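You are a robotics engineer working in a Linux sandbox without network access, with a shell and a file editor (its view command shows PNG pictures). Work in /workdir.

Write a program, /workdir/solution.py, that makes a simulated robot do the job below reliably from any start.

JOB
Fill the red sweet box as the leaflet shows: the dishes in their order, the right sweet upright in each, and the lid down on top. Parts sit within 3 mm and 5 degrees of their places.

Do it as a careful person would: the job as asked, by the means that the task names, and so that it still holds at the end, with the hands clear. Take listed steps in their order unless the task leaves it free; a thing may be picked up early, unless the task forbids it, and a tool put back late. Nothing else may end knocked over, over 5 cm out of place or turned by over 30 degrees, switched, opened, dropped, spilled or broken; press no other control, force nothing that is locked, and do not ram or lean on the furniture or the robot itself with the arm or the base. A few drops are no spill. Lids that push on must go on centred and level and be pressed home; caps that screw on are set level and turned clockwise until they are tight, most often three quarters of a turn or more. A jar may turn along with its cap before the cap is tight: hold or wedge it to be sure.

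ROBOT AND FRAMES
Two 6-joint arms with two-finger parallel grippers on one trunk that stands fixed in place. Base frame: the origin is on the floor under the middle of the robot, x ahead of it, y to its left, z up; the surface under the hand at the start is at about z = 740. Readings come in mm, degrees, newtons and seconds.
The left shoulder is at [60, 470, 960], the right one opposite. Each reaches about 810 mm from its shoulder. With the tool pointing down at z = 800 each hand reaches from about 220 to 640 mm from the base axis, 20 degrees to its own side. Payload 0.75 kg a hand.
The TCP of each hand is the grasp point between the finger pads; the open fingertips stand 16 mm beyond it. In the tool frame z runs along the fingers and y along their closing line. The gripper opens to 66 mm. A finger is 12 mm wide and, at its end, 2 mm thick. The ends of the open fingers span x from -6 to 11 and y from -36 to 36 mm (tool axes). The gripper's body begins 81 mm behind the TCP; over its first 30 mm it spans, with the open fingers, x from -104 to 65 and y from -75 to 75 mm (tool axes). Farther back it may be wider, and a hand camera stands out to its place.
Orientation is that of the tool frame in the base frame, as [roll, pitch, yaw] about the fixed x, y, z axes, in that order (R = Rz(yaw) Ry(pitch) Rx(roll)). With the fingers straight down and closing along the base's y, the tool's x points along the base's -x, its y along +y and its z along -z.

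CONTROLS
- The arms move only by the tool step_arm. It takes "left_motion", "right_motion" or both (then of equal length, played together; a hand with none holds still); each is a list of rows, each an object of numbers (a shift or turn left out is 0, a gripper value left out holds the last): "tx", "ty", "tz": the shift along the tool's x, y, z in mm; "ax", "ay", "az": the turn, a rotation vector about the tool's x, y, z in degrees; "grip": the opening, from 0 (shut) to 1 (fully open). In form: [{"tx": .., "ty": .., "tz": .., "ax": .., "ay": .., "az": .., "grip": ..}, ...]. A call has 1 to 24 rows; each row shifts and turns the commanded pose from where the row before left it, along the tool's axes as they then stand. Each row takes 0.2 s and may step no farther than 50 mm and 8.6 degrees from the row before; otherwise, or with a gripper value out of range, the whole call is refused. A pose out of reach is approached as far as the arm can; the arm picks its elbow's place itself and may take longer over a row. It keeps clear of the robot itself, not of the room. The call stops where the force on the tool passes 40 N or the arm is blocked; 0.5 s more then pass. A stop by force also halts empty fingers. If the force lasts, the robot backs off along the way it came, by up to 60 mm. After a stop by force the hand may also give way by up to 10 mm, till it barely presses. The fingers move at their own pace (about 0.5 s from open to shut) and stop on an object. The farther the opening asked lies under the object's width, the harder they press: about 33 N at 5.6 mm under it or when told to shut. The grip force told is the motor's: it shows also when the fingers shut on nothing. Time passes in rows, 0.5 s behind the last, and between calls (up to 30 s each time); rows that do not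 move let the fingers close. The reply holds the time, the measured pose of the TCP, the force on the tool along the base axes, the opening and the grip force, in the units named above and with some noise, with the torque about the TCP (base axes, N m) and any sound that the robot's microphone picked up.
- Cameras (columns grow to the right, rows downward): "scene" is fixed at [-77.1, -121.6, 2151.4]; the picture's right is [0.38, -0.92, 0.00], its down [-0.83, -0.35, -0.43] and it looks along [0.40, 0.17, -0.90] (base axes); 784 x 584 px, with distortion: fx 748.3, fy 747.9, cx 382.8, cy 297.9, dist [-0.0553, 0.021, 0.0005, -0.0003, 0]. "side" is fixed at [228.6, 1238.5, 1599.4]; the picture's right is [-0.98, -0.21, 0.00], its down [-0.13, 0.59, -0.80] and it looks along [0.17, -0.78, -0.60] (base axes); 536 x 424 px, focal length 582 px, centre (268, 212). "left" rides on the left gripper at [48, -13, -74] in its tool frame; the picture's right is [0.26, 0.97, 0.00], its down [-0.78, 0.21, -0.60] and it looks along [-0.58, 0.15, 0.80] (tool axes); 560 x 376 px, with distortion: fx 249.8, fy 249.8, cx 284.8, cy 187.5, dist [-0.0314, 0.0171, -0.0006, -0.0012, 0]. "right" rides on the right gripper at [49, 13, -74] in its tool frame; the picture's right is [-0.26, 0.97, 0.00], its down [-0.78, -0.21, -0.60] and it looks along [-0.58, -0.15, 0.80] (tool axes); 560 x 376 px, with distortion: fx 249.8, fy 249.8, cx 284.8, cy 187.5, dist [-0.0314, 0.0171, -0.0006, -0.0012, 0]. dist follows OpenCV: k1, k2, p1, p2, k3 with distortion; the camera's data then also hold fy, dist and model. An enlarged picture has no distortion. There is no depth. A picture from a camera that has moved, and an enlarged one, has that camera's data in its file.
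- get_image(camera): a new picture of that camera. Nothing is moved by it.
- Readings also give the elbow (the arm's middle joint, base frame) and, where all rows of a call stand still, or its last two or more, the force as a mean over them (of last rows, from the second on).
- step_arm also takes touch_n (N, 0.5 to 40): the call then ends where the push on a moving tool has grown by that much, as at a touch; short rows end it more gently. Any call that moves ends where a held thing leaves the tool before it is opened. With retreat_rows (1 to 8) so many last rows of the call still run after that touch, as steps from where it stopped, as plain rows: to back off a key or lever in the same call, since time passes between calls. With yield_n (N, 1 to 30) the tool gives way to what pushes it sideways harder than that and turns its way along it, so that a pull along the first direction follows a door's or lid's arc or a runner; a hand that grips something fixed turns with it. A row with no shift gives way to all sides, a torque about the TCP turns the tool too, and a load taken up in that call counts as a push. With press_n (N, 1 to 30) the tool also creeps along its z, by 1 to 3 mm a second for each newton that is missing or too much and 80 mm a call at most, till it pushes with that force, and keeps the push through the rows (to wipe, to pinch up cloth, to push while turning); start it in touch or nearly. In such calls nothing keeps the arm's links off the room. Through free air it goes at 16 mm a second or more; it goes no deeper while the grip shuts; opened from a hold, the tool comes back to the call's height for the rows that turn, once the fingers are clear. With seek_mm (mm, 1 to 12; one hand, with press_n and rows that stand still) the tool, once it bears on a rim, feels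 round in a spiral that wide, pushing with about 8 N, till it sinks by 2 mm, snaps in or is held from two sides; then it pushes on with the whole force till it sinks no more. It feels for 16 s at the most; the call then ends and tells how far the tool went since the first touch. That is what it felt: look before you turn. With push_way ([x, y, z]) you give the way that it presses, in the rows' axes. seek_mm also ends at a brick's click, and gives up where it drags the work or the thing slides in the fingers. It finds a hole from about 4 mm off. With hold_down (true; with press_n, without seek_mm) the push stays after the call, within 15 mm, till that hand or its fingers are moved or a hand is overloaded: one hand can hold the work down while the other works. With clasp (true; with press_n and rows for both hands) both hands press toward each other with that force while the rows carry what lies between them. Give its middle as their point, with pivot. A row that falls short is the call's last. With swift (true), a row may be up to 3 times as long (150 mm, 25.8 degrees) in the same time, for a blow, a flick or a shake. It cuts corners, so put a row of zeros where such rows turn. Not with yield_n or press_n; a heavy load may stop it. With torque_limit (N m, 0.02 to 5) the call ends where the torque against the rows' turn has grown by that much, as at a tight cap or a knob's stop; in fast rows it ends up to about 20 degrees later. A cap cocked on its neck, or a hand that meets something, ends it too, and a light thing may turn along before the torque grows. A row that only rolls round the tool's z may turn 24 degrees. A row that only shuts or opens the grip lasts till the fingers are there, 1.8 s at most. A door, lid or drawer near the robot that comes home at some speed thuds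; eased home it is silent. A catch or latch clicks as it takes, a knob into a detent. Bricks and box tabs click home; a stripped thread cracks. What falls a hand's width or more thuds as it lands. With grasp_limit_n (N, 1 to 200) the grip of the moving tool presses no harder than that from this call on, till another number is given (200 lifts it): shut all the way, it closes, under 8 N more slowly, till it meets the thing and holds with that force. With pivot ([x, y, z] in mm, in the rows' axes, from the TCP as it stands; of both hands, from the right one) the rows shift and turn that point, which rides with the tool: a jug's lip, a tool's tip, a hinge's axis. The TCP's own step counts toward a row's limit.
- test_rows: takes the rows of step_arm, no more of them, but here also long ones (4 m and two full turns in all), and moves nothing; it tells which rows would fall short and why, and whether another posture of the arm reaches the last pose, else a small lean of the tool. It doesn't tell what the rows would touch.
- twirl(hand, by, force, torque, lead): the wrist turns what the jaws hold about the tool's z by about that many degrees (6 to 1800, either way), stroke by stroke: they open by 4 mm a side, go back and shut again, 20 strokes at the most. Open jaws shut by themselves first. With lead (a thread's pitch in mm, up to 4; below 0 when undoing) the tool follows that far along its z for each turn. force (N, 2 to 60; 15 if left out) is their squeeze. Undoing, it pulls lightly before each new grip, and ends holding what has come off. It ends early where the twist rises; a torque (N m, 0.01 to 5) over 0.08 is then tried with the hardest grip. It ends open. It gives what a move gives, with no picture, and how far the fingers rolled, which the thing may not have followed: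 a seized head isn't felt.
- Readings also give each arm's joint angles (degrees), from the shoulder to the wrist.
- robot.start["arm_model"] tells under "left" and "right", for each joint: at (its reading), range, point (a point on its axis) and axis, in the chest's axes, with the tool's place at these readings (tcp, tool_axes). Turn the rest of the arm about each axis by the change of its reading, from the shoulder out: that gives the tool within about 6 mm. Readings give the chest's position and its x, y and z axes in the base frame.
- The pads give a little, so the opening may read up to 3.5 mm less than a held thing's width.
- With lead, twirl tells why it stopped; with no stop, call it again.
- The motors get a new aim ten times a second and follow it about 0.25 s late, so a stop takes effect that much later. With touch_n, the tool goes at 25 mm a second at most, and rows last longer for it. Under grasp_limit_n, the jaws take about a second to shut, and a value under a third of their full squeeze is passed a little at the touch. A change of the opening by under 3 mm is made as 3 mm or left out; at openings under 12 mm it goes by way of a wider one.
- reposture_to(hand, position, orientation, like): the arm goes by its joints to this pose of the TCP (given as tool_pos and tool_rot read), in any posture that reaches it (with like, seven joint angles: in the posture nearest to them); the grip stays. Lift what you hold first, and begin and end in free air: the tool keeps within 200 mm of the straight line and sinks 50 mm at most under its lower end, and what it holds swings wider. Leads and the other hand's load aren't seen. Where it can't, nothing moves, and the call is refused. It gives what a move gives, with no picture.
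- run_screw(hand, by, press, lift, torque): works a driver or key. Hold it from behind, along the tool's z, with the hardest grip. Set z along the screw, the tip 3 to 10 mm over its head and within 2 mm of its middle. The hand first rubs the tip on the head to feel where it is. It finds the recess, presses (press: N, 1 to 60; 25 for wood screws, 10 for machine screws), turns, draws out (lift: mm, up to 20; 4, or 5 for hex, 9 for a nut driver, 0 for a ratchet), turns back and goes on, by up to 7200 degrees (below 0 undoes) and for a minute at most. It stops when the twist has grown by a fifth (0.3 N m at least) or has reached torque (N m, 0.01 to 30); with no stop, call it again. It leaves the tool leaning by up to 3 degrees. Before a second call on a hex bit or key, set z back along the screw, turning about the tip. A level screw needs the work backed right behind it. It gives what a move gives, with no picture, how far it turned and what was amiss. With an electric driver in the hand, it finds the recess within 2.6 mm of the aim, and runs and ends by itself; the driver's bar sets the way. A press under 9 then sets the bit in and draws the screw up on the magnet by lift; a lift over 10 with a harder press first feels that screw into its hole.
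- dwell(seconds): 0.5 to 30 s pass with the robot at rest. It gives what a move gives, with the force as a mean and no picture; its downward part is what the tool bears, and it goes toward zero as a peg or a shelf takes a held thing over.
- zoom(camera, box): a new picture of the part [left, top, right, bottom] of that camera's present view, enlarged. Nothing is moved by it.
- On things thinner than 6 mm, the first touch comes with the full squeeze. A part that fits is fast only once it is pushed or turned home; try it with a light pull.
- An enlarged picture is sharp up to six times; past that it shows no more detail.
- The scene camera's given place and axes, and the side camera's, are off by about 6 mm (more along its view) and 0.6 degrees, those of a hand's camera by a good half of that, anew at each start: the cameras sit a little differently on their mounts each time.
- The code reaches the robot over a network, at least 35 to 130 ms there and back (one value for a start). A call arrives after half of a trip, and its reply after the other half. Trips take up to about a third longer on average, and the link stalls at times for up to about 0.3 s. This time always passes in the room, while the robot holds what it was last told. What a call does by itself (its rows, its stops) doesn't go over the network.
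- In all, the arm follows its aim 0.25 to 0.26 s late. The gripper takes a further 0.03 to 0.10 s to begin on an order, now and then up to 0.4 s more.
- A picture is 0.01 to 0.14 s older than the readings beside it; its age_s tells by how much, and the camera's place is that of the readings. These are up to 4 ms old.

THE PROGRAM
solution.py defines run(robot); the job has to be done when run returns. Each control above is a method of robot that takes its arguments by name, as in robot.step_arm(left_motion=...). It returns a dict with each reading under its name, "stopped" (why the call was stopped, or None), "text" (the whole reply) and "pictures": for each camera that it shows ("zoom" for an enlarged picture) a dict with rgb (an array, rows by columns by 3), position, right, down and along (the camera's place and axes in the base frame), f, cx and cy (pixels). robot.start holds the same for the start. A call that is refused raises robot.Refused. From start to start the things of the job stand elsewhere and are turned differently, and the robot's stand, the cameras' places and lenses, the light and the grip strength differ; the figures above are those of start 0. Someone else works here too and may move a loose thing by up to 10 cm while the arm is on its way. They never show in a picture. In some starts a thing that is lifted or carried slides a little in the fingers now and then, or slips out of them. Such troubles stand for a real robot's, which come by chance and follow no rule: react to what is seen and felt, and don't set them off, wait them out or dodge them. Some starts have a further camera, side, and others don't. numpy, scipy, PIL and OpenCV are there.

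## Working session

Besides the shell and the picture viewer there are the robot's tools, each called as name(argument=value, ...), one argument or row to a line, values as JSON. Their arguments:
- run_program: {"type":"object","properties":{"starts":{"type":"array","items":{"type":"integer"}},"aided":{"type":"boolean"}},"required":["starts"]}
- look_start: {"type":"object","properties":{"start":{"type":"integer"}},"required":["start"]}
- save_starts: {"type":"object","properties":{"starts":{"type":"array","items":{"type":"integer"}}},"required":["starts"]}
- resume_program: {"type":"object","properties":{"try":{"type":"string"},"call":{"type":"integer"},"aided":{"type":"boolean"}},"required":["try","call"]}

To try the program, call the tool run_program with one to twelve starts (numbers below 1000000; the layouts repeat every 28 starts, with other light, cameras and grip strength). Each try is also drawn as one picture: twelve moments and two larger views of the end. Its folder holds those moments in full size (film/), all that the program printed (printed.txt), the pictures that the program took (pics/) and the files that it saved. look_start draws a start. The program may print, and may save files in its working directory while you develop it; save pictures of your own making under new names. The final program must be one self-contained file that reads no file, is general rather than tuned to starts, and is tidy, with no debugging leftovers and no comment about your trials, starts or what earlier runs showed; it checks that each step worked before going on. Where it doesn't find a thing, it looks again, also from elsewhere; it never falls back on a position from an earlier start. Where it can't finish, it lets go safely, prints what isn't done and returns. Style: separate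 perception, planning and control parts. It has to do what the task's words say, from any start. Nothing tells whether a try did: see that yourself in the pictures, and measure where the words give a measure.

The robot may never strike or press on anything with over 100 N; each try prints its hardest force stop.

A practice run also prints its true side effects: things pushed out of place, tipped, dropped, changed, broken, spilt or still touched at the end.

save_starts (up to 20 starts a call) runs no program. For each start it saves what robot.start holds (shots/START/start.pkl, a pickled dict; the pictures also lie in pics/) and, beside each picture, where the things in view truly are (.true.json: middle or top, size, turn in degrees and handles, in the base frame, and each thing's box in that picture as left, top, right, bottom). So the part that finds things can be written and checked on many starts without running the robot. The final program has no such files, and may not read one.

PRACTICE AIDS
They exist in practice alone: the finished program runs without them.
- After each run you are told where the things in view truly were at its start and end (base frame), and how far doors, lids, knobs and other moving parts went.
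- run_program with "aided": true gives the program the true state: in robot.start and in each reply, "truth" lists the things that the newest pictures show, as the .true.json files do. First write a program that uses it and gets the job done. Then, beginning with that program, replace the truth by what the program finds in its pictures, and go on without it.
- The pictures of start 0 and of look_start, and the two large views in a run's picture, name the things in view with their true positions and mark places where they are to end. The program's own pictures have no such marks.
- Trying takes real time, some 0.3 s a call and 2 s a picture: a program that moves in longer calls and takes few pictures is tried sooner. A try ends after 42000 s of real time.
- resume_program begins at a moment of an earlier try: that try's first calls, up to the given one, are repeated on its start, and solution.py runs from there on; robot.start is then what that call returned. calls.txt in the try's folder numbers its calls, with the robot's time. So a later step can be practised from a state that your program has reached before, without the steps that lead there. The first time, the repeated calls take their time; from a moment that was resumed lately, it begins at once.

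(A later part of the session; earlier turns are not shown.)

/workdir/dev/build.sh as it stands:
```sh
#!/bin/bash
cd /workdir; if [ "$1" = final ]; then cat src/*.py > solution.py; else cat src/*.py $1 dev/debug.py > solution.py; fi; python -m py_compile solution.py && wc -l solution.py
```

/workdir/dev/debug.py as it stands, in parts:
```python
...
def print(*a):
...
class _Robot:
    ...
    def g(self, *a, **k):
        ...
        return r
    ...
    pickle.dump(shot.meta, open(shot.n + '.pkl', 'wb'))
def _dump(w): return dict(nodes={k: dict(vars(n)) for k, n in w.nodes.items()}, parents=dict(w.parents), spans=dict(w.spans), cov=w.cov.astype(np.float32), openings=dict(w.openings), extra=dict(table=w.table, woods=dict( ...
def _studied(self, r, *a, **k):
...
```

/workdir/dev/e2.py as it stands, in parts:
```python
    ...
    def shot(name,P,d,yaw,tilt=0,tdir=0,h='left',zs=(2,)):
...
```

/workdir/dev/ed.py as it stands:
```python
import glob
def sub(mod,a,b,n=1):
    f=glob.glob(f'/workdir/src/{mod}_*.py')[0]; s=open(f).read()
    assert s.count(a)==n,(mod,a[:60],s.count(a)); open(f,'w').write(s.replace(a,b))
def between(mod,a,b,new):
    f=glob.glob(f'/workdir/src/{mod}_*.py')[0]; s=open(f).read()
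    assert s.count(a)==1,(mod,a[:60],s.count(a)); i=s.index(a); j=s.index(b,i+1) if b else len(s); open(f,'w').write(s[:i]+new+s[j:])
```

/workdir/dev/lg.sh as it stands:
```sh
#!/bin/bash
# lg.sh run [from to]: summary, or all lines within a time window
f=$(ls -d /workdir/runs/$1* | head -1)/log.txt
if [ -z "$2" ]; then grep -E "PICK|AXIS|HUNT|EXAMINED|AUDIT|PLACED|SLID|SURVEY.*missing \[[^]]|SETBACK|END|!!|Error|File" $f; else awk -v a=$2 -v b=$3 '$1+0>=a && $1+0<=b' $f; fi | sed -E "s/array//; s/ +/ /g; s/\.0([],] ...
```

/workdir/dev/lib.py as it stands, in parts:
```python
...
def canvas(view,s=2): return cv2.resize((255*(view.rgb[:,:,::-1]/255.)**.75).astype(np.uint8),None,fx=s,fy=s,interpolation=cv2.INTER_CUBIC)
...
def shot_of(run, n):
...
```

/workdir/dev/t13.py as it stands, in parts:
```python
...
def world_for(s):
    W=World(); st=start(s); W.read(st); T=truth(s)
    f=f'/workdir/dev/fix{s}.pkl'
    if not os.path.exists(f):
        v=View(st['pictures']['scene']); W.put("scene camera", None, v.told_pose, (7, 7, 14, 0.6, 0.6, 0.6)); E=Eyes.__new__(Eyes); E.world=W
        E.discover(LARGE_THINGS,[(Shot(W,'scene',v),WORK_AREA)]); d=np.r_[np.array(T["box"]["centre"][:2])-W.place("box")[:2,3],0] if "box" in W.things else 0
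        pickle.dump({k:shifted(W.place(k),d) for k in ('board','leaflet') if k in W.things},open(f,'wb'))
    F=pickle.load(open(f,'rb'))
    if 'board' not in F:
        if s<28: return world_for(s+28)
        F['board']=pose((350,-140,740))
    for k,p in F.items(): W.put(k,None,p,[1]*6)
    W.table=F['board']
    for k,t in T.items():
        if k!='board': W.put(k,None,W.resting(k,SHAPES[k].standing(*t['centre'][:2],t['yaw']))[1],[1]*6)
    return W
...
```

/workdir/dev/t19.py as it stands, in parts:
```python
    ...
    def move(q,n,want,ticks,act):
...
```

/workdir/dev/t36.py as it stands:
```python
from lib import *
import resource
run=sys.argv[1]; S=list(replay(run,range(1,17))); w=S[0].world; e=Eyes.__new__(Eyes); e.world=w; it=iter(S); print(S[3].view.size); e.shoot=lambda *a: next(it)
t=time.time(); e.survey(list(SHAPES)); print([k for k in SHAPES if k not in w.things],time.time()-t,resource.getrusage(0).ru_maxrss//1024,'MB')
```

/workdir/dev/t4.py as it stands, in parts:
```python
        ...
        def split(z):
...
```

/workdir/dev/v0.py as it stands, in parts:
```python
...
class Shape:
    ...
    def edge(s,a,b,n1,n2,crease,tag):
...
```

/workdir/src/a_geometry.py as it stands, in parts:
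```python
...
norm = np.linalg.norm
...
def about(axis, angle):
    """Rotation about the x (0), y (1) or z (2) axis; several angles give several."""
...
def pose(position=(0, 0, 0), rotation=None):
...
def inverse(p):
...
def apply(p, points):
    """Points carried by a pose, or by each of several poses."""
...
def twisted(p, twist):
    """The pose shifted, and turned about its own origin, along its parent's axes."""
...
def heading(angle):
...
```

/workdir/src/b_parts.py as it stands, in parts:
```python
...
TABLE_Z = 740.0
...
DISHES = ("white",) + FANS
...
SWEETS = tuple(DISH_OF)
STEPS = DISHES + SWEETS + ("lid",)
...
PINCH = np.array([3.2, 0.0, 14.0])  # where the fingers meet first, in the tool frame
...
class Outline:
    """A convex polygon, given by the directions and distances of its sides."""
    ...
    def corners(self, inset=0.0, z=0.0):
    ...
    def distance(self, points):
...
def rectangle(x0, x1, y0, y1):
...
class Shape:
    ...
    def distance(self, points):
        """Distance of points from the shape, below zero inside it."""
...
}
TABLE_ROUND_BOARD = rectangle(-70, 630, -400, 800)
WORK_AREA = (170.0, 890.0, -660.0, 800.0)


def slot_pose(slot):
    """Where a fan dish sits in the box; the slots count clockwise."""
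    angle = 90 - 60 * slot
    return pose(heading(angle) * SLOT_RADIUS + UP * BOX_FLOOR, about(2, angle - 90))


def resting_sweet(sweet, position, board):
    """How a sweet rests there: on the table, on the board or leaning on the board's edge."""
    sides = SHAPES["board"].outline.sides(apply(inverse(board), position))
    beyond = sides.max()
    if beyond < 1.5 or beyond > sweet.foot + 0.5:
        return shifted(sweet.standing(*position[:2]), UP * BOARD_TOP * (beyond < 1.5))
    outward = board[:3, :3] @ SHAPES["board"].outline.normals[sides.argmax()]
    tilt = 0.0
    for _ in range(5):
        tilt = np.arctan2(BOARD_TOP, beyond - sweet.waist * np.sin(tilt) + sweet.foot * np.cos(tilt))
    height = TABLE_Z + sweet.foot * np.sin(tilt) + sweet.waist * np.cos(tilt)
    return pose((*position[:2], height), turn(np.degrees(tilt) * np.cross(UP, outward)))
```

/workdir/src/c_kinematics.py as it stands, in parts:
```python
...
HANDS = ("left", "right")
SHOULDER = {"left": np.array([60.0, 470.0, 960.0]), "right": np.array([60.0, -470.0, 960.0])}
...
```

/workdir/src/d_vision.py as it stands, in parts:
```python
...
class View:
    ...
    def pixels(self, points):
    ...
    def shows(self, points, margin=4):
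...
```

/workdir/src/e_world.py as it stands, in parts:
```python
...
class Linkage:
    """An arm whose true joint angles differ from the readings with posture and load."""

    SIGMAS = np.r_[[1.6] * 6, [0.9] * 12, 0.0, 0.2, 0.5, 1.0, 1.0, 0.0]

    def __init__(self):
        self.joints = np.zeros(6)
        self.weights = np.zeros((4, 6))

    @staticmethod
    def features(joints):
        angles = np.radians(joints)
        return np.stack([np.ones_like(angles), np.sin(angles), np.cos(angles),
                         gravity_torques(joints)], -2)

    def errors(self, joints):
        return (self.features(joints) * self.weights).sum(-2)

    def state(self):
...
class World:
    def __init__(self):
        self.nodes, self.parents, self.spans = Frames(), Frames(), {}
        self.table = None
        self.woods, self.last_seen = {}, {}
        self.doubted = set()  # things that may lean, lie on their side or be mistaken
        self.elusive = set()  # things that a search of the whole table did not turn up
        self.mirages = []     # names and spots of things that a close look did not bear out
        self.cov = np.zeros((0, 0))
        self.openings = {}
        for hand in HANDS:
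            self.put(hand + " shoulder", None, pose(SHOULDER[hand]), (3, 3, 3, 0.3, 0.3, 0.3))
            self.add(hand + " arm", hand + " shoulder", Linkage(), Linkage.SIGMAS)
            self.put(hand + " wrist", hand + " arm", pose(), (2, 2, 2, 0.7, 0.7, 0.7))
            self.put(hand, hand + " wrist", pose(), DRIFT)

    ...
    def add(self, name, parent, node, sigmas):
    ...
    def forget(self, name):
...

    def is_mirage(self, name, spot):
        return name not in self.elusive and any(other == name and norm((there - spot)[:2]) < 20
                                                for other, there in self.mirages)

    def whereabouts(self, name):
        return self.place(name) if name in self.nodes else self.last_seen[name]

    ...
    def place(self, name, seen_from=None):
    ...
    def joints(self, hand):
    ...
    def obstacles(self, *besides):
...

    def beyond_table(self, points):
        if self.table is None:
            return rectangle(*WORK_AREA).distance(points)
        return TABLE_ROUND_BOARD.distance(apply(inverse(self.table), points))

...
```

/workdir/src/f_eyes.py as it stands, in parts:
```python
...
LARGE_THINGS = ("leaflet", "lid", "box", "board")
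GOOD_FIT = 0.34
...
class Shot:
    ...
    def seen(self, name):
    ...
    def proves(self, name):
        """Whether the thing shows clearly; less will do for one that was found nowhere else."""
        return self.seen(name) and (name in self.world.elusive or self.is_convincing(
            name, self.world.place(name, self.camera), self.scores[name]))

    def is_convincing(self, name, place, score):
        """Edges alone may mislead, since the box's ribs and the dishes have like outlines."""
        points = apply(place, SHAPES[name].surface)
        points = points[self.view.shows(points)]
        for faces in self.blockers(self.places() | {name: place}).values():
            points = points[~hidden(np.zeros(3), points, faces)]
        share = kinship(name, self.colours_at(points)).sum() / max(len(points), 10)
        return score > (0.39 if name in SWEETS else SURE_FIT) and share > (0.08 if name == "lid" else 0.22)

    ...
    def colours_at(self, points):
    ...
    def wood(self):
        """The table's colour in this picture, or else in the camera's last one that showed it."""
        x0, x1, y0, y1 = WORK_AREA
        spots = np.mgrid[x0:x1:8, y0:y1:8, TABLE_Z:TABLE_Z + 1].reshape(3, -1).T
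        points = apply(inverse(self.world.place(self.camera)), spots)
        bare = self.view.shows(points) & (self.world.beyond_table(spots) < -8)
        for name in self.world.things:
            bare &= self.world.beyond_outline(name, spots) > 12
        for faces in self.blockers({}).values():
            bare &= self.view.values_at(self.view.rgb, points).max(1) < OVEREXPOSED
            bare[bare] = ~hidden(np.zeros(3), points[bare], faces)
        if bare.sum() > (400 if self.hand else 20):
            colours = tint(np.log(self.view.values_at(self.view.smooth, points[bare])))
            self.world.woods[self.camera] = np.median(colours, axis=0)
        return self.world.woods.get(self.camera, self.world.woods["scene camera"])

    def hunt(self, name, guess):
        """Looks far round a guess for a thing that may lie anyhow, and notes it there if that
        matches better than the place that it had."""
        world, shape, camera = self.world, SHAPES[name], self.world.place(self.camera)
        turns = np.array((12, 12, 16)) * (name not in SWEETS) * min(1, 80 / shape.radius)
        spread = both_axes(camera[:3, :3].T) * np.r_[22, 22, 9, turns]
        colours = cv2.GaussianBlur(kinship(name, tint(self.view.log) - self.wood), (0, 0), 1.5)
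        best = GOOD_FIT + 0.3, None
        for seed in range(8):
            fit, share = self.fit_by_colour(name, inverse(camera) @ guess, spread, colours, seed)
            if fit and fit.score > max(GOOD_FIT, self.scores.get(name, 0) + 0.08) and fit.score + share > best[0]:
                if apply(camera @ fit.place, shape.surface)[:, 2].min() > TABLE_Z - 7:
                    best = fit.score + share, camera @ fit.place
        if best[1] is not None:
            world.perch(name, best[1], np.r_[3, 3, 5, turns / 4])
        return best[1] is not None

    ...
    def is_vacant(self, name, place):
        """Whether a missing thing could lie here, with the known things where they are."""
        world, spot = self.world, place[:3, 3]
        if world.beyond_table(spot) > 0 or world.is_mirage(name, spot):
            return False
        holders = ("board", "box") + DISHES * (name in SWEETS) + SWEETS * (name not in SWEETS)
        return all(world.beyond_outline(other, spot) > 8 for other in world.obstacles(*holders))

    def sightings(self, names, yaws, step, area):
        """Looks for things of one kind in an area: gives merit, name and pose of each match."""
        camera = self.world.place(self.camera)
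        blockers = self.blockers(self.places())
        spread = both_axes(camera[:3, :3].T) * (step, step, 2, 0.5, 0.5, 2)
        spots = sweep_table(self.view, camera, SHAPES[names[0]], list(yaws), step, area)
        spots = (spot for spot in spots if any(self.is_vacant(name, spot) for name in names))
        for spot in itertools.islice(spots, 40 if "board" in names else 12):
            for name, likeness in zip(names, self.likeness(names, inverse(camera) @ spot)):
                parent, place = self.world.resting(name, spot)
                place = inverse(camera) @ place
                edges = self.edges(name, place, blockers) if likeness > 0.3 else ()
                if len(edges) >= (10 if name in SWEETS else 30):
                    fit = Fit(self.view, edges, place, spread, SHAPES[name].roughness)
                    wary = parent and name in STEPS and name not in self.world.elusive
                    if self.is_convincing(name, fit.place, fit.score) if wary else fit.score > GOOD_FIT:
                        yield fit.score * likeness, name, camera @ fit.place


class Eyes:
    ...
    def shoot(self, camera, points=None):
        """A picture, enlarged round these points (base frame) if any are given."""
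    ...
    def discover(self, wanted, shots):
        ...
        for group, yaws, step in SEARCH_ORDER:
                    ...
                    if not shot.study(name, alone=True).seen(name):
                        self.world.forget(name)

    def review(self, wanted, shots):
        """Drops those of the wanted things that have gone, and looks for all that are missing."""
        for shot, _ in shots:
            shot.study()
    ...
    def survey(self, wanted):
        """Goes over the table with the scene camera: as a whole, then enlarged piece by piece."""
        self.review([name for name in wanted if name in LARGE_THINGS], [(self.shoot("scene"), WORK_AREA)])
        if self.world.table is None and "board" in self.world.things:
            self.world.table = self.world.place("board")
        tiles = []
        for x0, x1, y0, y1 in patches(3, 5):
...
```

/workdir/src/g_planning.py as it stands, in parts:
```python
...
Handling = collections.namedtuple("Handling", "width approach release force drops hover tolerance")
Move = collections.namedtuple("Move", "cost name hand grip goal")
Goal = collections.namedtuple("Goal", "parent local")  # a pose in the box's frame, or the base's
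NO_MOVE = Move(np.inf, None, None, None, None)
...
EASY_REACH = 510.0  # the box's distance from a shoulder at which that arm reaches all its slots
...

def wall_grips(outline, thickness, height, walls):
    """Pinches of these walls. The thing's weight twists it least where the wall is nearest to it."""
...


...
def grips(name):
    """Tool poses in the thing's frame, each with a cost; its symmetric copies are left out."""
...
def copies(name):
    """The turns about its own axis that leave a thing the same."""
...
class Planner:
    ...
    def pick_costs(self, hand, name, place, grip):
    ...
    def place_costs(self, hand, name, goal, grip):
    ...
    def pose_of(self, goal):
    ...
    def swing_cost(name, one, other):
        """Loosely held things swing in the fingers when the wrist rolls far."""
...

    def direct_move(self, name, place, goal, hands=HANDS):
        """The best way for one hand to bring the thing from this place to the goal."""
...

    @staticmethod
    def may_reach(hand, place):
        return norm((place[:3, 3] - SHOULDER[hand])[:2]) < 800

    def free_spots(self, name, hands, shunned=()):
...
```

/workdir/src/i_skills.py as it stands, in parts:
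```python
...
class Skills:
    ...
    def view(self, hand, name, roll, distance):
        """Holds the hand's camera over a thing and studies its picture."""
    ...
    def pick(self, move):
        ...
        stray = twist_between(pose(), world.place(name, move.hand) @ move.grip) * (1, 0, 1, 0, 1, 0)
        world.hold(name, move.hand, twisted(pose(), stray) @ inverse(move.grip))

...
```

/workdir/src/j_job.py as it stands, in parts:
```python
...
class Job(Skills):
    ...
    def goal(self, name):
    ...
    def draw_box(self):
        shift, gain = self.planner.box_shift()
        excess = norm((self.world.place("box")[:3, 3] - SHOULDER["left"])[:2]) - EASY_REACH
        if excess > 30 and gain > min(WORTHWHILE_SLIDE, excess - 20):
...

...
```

```bash
cd /workdir
for s in 1 8 9 2; do dev/lg.sh 016_start$s | grep -E "SETBACK|!!|EXAMINED" | cut -c1-110 | sed "s/^/$s: /"; done; dev/lg.sh 016_start15 | grep -E "SETBACK|!!|PICK purple" | cut -c1-110 | head -4; dev/lg.sh 016_start17 | grep -vE "HUNT.*False" | sed -E 's/ lean [0-9]+//; s/foot=.*tilt/tilt/; s/stopped in row//; s/the commanded pose.*//' | cut -c1-125 | awk '/PICK mooncake/ {f=1} f || /SETBACK/' | head -64
```

```text
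1:  168.3 c112 SETBACK yellow is not where it was
9:  130.1 c96 SETBACK green is not where it was
2:  250.5 c171 SETBACK the fingers do not get round purple
2:  396.2 c266 SETBACK blue is not where it was
 286.5 c204 SETBACK there is no way to move purple
 311.3 c218 SETBACK there is no way to move purple
 335.0 c230 SETBACK there is no way to move purple
 360.6 c242 SETBACK there is no way to move purple
 138.1 c125 SETBACK peach is nowhere to be seen
 547.0 c415 PICK mooncake right tilt 10 cost 7.1 to [356. -60.] at [ 304.5 -281. 755.5] TRUE [308, -281, 755] 0
 573.5 c432 PLACED mooncake [ 1.2 -0.9 0. 2.3 2.1 -0. ]
 576.7 c435 PICK mooncake left tilt 10 cost 3.6 to box at [357.3 -60.8 755.5] TRUE [358, -60, 755] 0
 617.7 c466 AXIS mooncake rest 34.0 up 34.0 toppled 29.1 best 1 -> 0 TRUE 0
 617.7 c466 PLACED mooncake [ 0.1, -0.2, -0. , 0.2, 0. ], TRUE r=1.0 a=15.0 tilt=0 yaw=15
 643.5 c479 AXIS taro rest 43.4 up 43.4 toppled 28.9 best 0 -> 0 TRUE 0
 643.5 c479 PICK taro right tilt 0 cost 6.0 to [356. -60.] at [ 422.4 -543.2 749. ] TRUE [428, -542, 749] 0
 670.9 c497 PLACED taro [ 1.2 -2.7 0.1 0.8 0.9 -0. ]
 674.1 c500 PICK taro left tilt 20 cost 2.4 to box at [357.2 -62.5 755. ] TRUE [358, -62, 755] 0
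 716.0 c532 AXIS taro rest 45.7 up 45.7 toppled 30.4 best 1 -> 0 TRUE 0
 716.0 c532 PLACED taro [-0.4, -0.1, -0.2, 0.2, -0. ], TRUE r=62.2 a=-1.3 tilt=0 yaw=6
 736.6 c544 AXIS tea rest 42.9 up 42.9 toppled 28.3 best 18 -> 17 TRUE 16
 736.6 c544 PICK tea right tilt 20 cost 7.3 to [356. -60.] at [ 266.9 -375.5 753.1] TRUE [272, -376, 753] 16
 762.9 c561 PLACED tea [ 0.3 -0.4 -0. -0.8 1.3 -0. ]
 766.8 c564 PICK tea left tilt 10 cost 2.6 to box at [356.3 -60.4 755. ] TRUE [357, -60, 755] 0
 811.2 c597 AXIS tea rest 42.4 up 42.4 toppled 29.9 best 1 -> 0 TRUE 0
 811.2 c597 PLACED tea [-0.6, -0.2, 0.1, 0.2, 0. ], TRUE r=62.4 a=-0.8 tilt=0 yaw=6
 829.4 c609 AXIS sesame rest 635.6 up 635.7 toppled 634.1 best 19 -> 0 TRUE 0
 829.4 c609 PICK sesame right tilt 0 cost 6.6 to [356. -60.] at [ 318. -197.5 757.3] TRUE [320, -198, 759] 0
 853.6 c626 PLACED sesame [ 2.2 -0.8 0.1 0. 0. 0. ]
 856.9 c629 PICK sesame left tilt 20 cost 2.8 to box at [358.2 -60.7 757.2] TRUE [359, -60, 759] 0
 894.4 c658 AXIS sesame rest 616.8 up 617.3 toppled 613.1 best 16 -> 0 TRUE 0
 894.4 c658 PLACED sesame [-1. , -0.8, -0.1, 0.2, 0. ], TRUE r=61.8 a=1.0 tilt=0 yaw=20
 913.3 c670 AXIS foil rest 761.4 up 761.4 toppled 760.6 best 0 -> 0 TRUE 0
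 913.3 c670 PICK foil left tilt 10 cost 2.8 to box at [375.3 1.2 755. ] TRUE [376, 2, 756] 0
 959.4 c705 AXIS foil rest 641.3 up 646.0 toppled 655.7 best 55 -> 0 TRUE 0
 959.4 c705 PLACED foil [-3.4, 2.2, -0.3, 0.2, -0. ], TRUE r=64.8 a=2.0 tilt=0 yaw=-7
 959.4 c705 PICK foil left tilt -10 cost 5.2 to box at [467. 244.5 757.7] TRUE [465, 246, 759] 0
 989.4 c730 AXIS foil rest 642.3 up 647.0 toppled 654.5 best 55 -> 0 TRUE 0
 989.4 c730 PLACED foil [ 0.7, -0.4, -0.3, 0.2, 0. ], TRUE r=61.6 a=-1.9 tilt=0 yaw=-6
1014.8 c758 AXIS peach rest -656.5 up -588.8 toppled 71.3 best 139 -> 137 TRUE 0
1014.8 c758 PICK peach left tilt 48 cost 26.8 to [536. 408.] at [545.7 164.8 762.2] TRUE [270, -113, 754] 0
1069.9 c798 SETBACK peach is not where it was
1076.7 c818 SURVEY p395 missing [peach]
1088.8 c821 HUNT p396 peach [543.8, 396.9, 756.3], 0, 0 TRUE [270, -113, 754] 0 -85.0
1104.4 c833 HUNT p404 peach [541.5, 395.2, 760.8], 0, 0 TRUE [270, -113, 754] 0 -85.0
1109.0 c837 SETBACK peach is not where it was
1115.8 c855 SURVEY p423 missing [peach]
1172.4 c892 SETBACK peach is nowhere to be seen
1201.7 c923 AXIS peach rest -1099.8 up -883.1 toppled -3.9 best 164 -> 167 TRUE 0
1201.7 c923 PICK peach left tilt 23 cost 34.6 to [536. 408.] at [485.4 184. 755.6] TRUE [270, -113, 754] 0
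1208.7 c926 SETBACK peach is not where it was
1236.0 c955 AXIS peach rest -1107.8 up -930.3 toppled -6.0 best 180 -> 180 TRUE 0
1236.0 c955 PICK peach left tilt -45 cost 33.0 to [536. 408.] at [486.4 182.7 762.2] TRUE [270, -113, 754] 0
1253.6 c965 SETBACK the fingers do not get round peach
1276.2 c979 AXIS peach rest -5.3 up -944.6 toppled -5.1 best 180 -> 180 TRUE 0
1276.2 c979 PICK peach left tilt 35 cost 34.6 to [536. 408.] at [492.7 174. 764.2] TRUE [270, -113, 754] 0
1292.9 c989 !!  4 left hand: the force on the tool passed its limit at 41 N the readings are from after the stop; 
1292.9 c989 SETBACK the left arm  4 left hand: the force on the tool passed its limit at 41 N the readings are from after the
1312.5 c1002 AXIS peach rest -7.3 up -927.6 toppled -6.9 best 180 -> 180 TRUE 0
1312.5 c1002 SLIDE box left [-22.5 26.8 0. ] [507. 161.8 740. ] 14.7
1334.1 c1014 SLID [483.3 190.3 740. ] 14.8
1334.1 c1014 PICK foil left tilt 28 cost 12.1 to box at [474.3 233.8 757. ] TRUE [467, 250, 759] 0
1352.4 c1023 !!  4 left hand: the force on the tool passed its limit at 40 N the readings are from after the stop; 
1352.4 c1023 SETBACK the left arm  4 left hand: the force on the tool passed its limit at 40 N the readings are from after th
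1359.4 c1027 PICK foil left tilt 10 cost 9.9 to box at [476.9 240.1 757.1] TRUE [476, 241, 759] 0
1398.8 c1053 AXIS foil rest 637.4 up 642.7 toppled 651.4 best 125 -> 0 TRUE 0
1398.8 c1053 PLACED foil [-0.3, -2.9, -0.1, 0.1, -0. ], TRUE r=59.9 a=0.5 tilt=0 yaw=-16
1398.8 c1053 PICK foil left tilt 28 cost 6.1 to box at [472.6 242. 757.7] TRUE [471, 243, 759] 0
1432.7 c1078 AXIS foil rest 640.9 up 645.3 toppled 653.8 best 55 -> 0 TRUE 0
1432.7 c1078 PLACED foil [ 0.5, 0.3, -0.1, 0.1, 0. ], TRUE r=62.8 a=-0.2 tilt=0 yaw=-17
1432.7 c1078 PICK peach left tilt 34 cost 33.7 to [536. 408.] at [486.8 183.6 762.1] TRUE [270, -113, 754] 0
1444.8 c1087 SETBACK the fingers do not get round peach
```

```bash
cd /workdir/dev && sed -n 30,58p ../src/b_parts.py && cat > e.py <<'E'
from ed import *
# slanting pinches
sub('g','''Move = collections.namedtuple("Move", "cost name hand grip goal")
''','''Move = collections.namedtuple("Move", "cost name hand grip goal skew", defaults=[0.0])
''')
sub('g','''def wall_grips(''','''def skewed(grip, angle):
    """A grip turned about the upright through its pinch. As the fingers shut, the thing turns along."""
    pinch = apply(grip, PINCH)
    return pose(pinch, about(2, angle)) @ pose(-pinch) @ grip


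def wall_grips(''')
between('g','    def direct_move(','    @staticmethod\n    def may_reach','''    def direct_move(self, name, place, goal):
        """The best way for one hand to bring the thing from this place to the goal."""
        best = NO_MOVE
        for hand, (grip, cost) in itertools.product(HANDS, sorted(grips(name), key=lambda g: g[1])):
            if cost >= best.cost or max(self.span(hand, place), self.span(hand, self.pose_of(goal))) > 800:
                continue
            placing, there, _ = self.place_costs(hand, name, goal, grip)
            if cost + placing.min() >= best.cost:
                continue
            far_dish = name in DISHES and self.span(hand, place) > 640 and self.world.parents[name] is None
            for skew in (0, -10, 10, -20, 20) if far_dish else (0,):
                picking, here = self.pick_costs(hand, name, place, skewed(grip, skew))
                total = cost + picking + (placing + self.swing_cost(name, here[:, None], there)).min(1)
                total += np.abs(here[:, 5] - self.world.joints(hand)[5]) / 1500 + abs(skew) / 10
                if total.min() < best.cost:
                    best = Move(total.min(), name, hand, copies(name)[total.argmin()] @ skewed(grip, skew), goal, skew)
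        return best

''')
sub('g','''    def may_reach(hand, place):
        return norm((place[:3, 3] - SHOULDER[hand])[:2]) < 800
''','''    def span(hand, place):
        return norm((place[:3, 3] - SHOULDER[hand])[:2])
''')
sub('j','norm((self.world.place("box")[:3, 3] - SHOULDER["left"])[:2]) - EASY_REACH','self.planner.span("left", self.world.place("box")) - EASY_REACH')
sub('i','twisted(pose(), stray) @ inverse(move.grip))','twisted(pose(), stray) @ inverse(skewed(move.grip, -move.skew)))')
# the table from its wood
sub('b','''TABLE_ROUND_BOARD = rectangle(-70, 630, -400, 800)
''','')
sub('e','self.table = None','self.table = rectangle(*WORK_AREA)')
between('e','    def beyond_table','    def resting','''    def beyond_table(self, points):
        return self.table.distance(points)

''')
sub('f','''        self.review([name for name in wanted if name in LARGE_THINGS], [(self.shoot("scene"), WORK_AREA)])
        if self.world.table is None and "board" in self.world.things:
            self.world.table = self.world.place("board")
''','''        whole = self.shoot("scene")
        if not self.world.things:
            self.world.table = whole.table_outline()
        self.review([name for name in wanted if name in LARGE_THINGS], [(whole, WORK_AREA)])
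''')
sub('f','''        x0, x1, y0, y1 = WORK_AREA
        spots = np.mgrid[x0:x1:8, y0:y1:8, TABLE_Z:TABLE_Z + 1].reshape(3, -1).T
''','''        spots = table_spots(8).reshape(-1, 3)
''')
sub('g','''        x0, x1, y0, y1 = WORK_AREA
        spots = np.mgrid[x0:x1:6, y0:y1:6, TABLE_Z + 4:TABLE_Z + 5].reshape(3, -1).T
''','''        spots = table_spots(6).reshape(-1, 3)
''')
sub('b','''def slot_pose(''','''def table_spots(step):
    """A grid of points over the work area."""
    x0, x1, y0, y1 = WORK_AREA
    return np.mgrid[x0:x1:step, y0:y1:step, TABLE_Z:TABLE_Z + 1].T[0]


def slot_pose(''')
sub('f','''    def hunt(self''','''    def table_outline(self):
        """The outline of the largest stretch of wood."""
        spots = table_spots(3)
        points = apply(inverse(self.world.place(self.camera)), spots.reshape(-1, 3))
        wooden = (np.abs(self.colours_at(points)) < (0.05, 0.08, 0.5)).all(1) & self.view.shows(points)
        wooden = cv2.morphologyEx(np.uint8(wooden).reshape(spots.shape[:2]), cv2.MORPH_OPEN, np.ones((5, 5)))
        _, labels, stats, _ = cv2.connectedComponentsWithStats(wooden)
        spots, angles = spots[labels == 1 + stats[1:, cv2.CC_STAT_AREA].argmax()], range(0, 360, 2)
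        return Outline(angles, [(spots @ heading(angle)).max() for angle in angles])

    def hunt(self''')
sub('f','world.beyond_table(spot) > 0 or','world.beyond_table(spot) > 30 or')
# leniency only where the thing was put
sub('f','''        """Whether the thing shows clearly; less will do for one that was found nowhere else."""
        return self.seen(name) and (name in self.world.elusive or self.is_convincing(
            name, self.world.place(name, self.camera), self.scores[name]))
''','''        return self.seen(name) and self.is_convincing(name, self.world.place(name, self.camera), self.scores[name])
''')
sub('f','''have like outlines."""
''','''have like outlines."""
        spot = (self.world.place(self.camera) @ place)[:3, 3]
        if self.world.is_taken(name, spot):
            return False
        if self.world.is_last_resort(name, spot):
            return score > GOOD_FIT
''')
sub('f','''                    wary = parent and name in STEPS and name not in self.world.elusive
''','''                    wary = parent and name in STEPS
''')
between('e','    def is_mirage','    def whereabouts','''    def is_last_resort(self, name, spot):
        """Whether a thing was last at this spot, and has been found nowhere else."""
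        return name in self.elusive & set(self.last_seen) and norm((self.last_seen[name][:3, 3] - spot)[:2]) < 10

    def is_mirage(self, name, spot):
        return not self.is_last_resort(name, spot) and any(
            other == name and norm((there - spot)[:2]) < 20 for other, there in self.mirages)

    def is_taken(self, name, spot):
        """Whether another thing of the same kind is known to be at this spot."""
        kind = SWEETS if name in SWEETS else DISHES if name in DISHES else ()
        return any(norm(self.place(other)[:3, 3] - spot) < 16 for other in self.obstacles(name, *self.doubted)
                   if other in kind)

''')
E
python e.py; sed -i 's/^    if w.table is None and.*$/    if not isinstance(w.table,Outline): w.table=Outline(range(0,360,2),w.table) if np.ndim(w.table)==1 and len(w.table)>4 else rectangle(*WORK_AREA)/' lib.py; sed -i 's/extra=dict(table=w.table,/extra=dict(table=np.array(w.table.offsets), doubted=set(w.doubted),/' debug.py; sed -i "s/    W.table=F\['board'\]/    c=apply(F['board'],rectangle(-75,630,-400,800).corners()); W.table=Outline(range(0,360,2),[(c@heading(a)).max() for a in range(0,360,2)])/" t13.py
```

```text
class Outline:
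    """A convex polygon, given by the directions and distances of its sides."""

    def __init__(self, directions, distances):
        self.normals = np.array([heading(a) for a in directions])
        self.distances = np.zeros(len(self.normals)) + distances

    def corners(self, inset=0.0, z=0.0):
        n, d = self.normals[:, :2], self.distances - inset
        return np.array([[*np.linalg.solve([n[i - 1], n[i]], [d[i - 1], d[i]]), z]
                         for i in range(len(n))])

    def sides(self, points):
        return points @ self.normals.T - self.distances

    def distance(self, points):
        return self.sides(points).max(-1)


def hexagon(apothem):
    return Outline(range(30, 360, 60), apothem)


def circle(radius):
    return Outline(range(0, 360, 30), radius)


def rectangle(x0, x1, y0, y1):
    return Outline((0, 90, 180, 270), (x1, y1, -x0, -y0))
```

```bash
cd /workdir/dev && cat > e.py <<'E'
from ed import *
sub('f','''        spots, angles = spots[labels == 1 + stats[1:, cv2.CC_STAT_AREA].argmax()], range(0, 360, 2)
''','''        spots = spots[labels == 1 + stats[1:, cv2.CC_STAT_AREA].argmax()]
        angles = min(np.arange(150, 210, 0.5), key=lambda a: ((spots - spots.mean(0)) @ heading(a)).max())
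        angles += np.arange(0, 360, 45)
''')
sub('f','"""The outline of the largest stretch of wood."""','"""An octagon round the largest stretch of wood, with one side along its near edge."""')
E
python e.py; sed -i 's/^    if not isinstance(w.table,Outline).*$/    t=w.table; w.table=rectangle(*WORK_AREA)\n    if isinstance(t,dict): vars(w.table).update(t)/' lib.py; sed -i 's/table=np.array(w.table.offsets)/table=dict(vars(w.table))/' debug.py; cat > t37.py <<'E'
from lib import *
ims=[]
for r in '016_start17 016_start8 014_start47 015_start4 013_start5 015_start11'.split():
    s=shot_of(r,1); o=s.table_outline(); im=canvas(s.view,.5)
    uv=s.view.pixels(apply(inverse(s.world.place(s.camera)),o.corners(z=740)))*.5; cv2.polylines(im,[np.int32(uv)],True,(255,0,0),1,cv2.LINE_AA); ims.append(im)
cv2.imwrite('m1.png',np.vstack([np.hstack(ims[:3]),np.hstack(ims[3:])]))
E
python t37.py; python t36.py 016_start17; python t13.py 15 2
```

```text
[784 585]
[] 14.374187231063843 317 MB
15 D=[636, 640] pin:L34(4) [box1 160>509] pur:<orange>L0L34(7) alm:R28(4)  56
2 D=[610, 712] [box1 110>530] pur:L34(9)L0 pea:L20(7)d8  40
```

View /workdir/dev/m1.png

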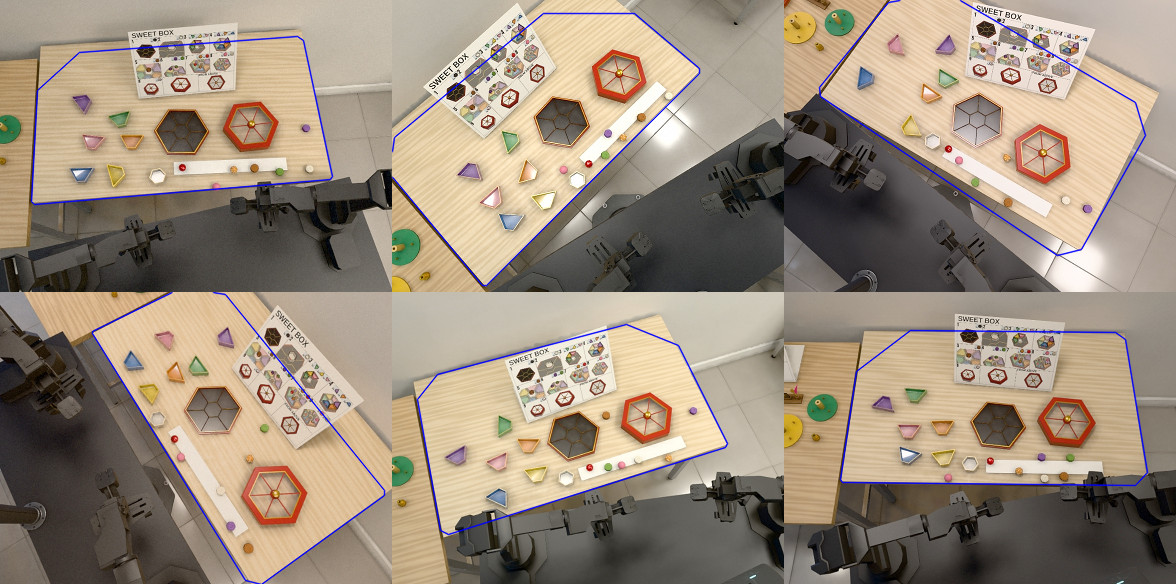

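```bash
cd /workdir/dev && cat > e.py <<'E'
from ed import *
sub('f','''        wooden = (np.abs(self.colours_at(points)) < (0.05, 0.08, 0.5)).all(1) & self.view.shows(points)
''','''        wooden = (np.abs(self.colours_at(points)) < (0.045, 0.065, 0.25)).all(1) & self.view.shows(points)
''')
E
python e.py; cat > t37.py <<'E'
from lib import *
ims=[]; seen=set()
for run in sorted(glob.glob('/workdir/runs/01[1-9]_*/p001.pkl')):
    r=run.split('/')[-2]
    if r[4:] in seen: continue
    seen.add(r[4:]); s=shot_of(r,1); s.world.table=rectangle(*WORK_AREA); o=s.table_outline(); im=canvas(s.view,.28)
    uv=s.view.pixels(apply(inverse(s.world.place(s.camera)),o.corners(z=740)))*.28; cv2.polylines(im,[np.int32(uv)],True,(255,0,0),1,cv2.LINE_AA); ims.append(im)
ims+=[ims[0]*0]*(-len(ims)%5)
cv2.imwrite('m1.png',np.vstack([np.hstack(ims[i:i+5]) for i in range(0,len(ims),5)]))
E
python t37.py
```

```text
(no output)
```

View /workdir/dev/m1.png

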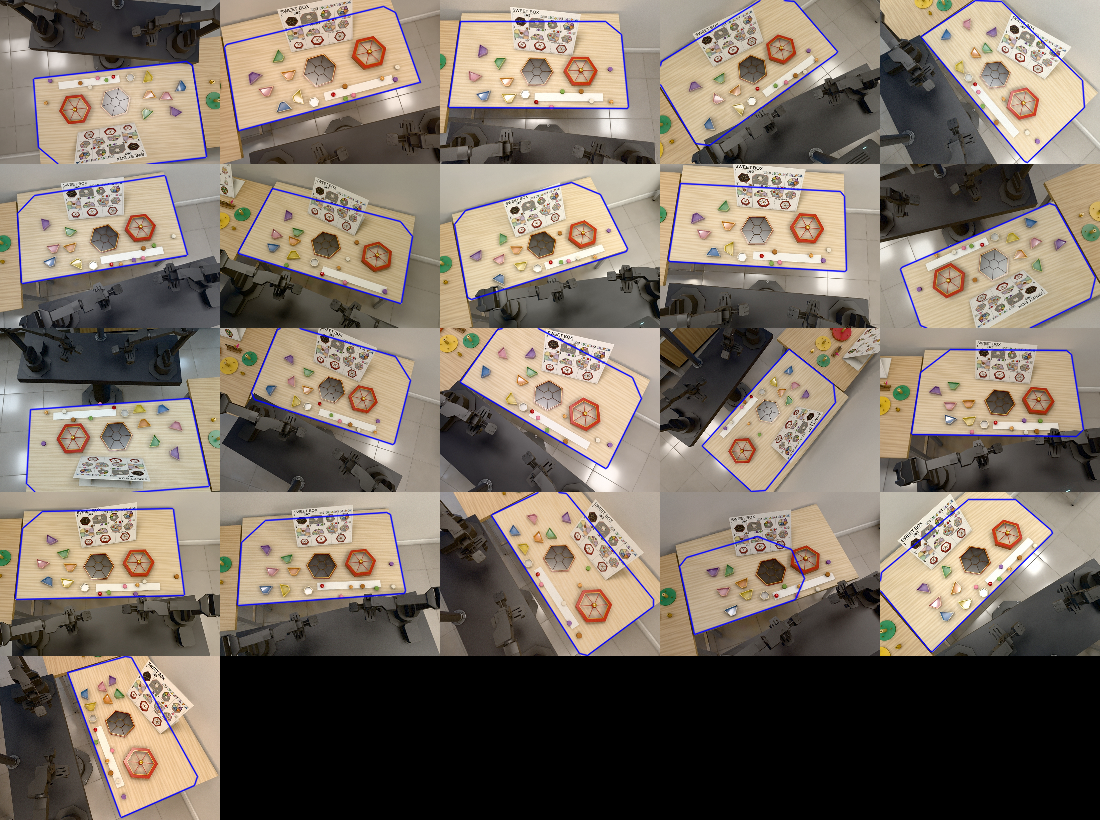

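```bash
cd /workdir/dev && cat > e.py <<'E'
from ed import *
sub('f','''        spots = spots[labels == 1 + stats[1:, cv2.CC_STAT_AREA].argmax()]
''','''        areas = np.r_[0, stats[1:, cv2.CC_STAT_AREA]]
        spots = spots[areas[labels] > 0.15 * areas.max()]
''')
sub('f','round the largest stretch of wood','round the large stretches of wood')
sub('f','world.beyond_table(spot) > 30 or','world.beyond_table(spot) > 30 and name not in world.elusive or')
sub('f','''                        self.world.forget(name)

    def review''','''                        self.world.forget(name)
                    elif name in STEPS and (name in self.world.elusive or not shot.proves(name)):
                        self.world.doubted.add(name)

    def review''')
E
python e.py; python - <<'E'
from lib import *
seen=set()
for run in sorted(glob.glob('/workdir/runs/01[1-9]_*/p001.pkl')):
    r=run.split('/')[-2]
    if r[4:] in seen: continue
    seen.add(r[4:]); s=shot_of(r,1); s.world.table=rectangle(*WORK_AREA); o=s.table_outline(); print(r[9:],int(o.distances[2]+o.distances[6]),end='; ')
E
./build.sh
```

```text
12 1187; 3 1186; 7 1205; 14 1204; 19 1187; 2 1199; 0 1211; 5 1208; 31 1198; 33 1190; 35 1200; 42 1192; 47 1191; 1 1209; 11 1208; 15 1201; 17 1206; 4 1198; 6 1198; 8 1210; 9 1204; 2439 solution.py
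```

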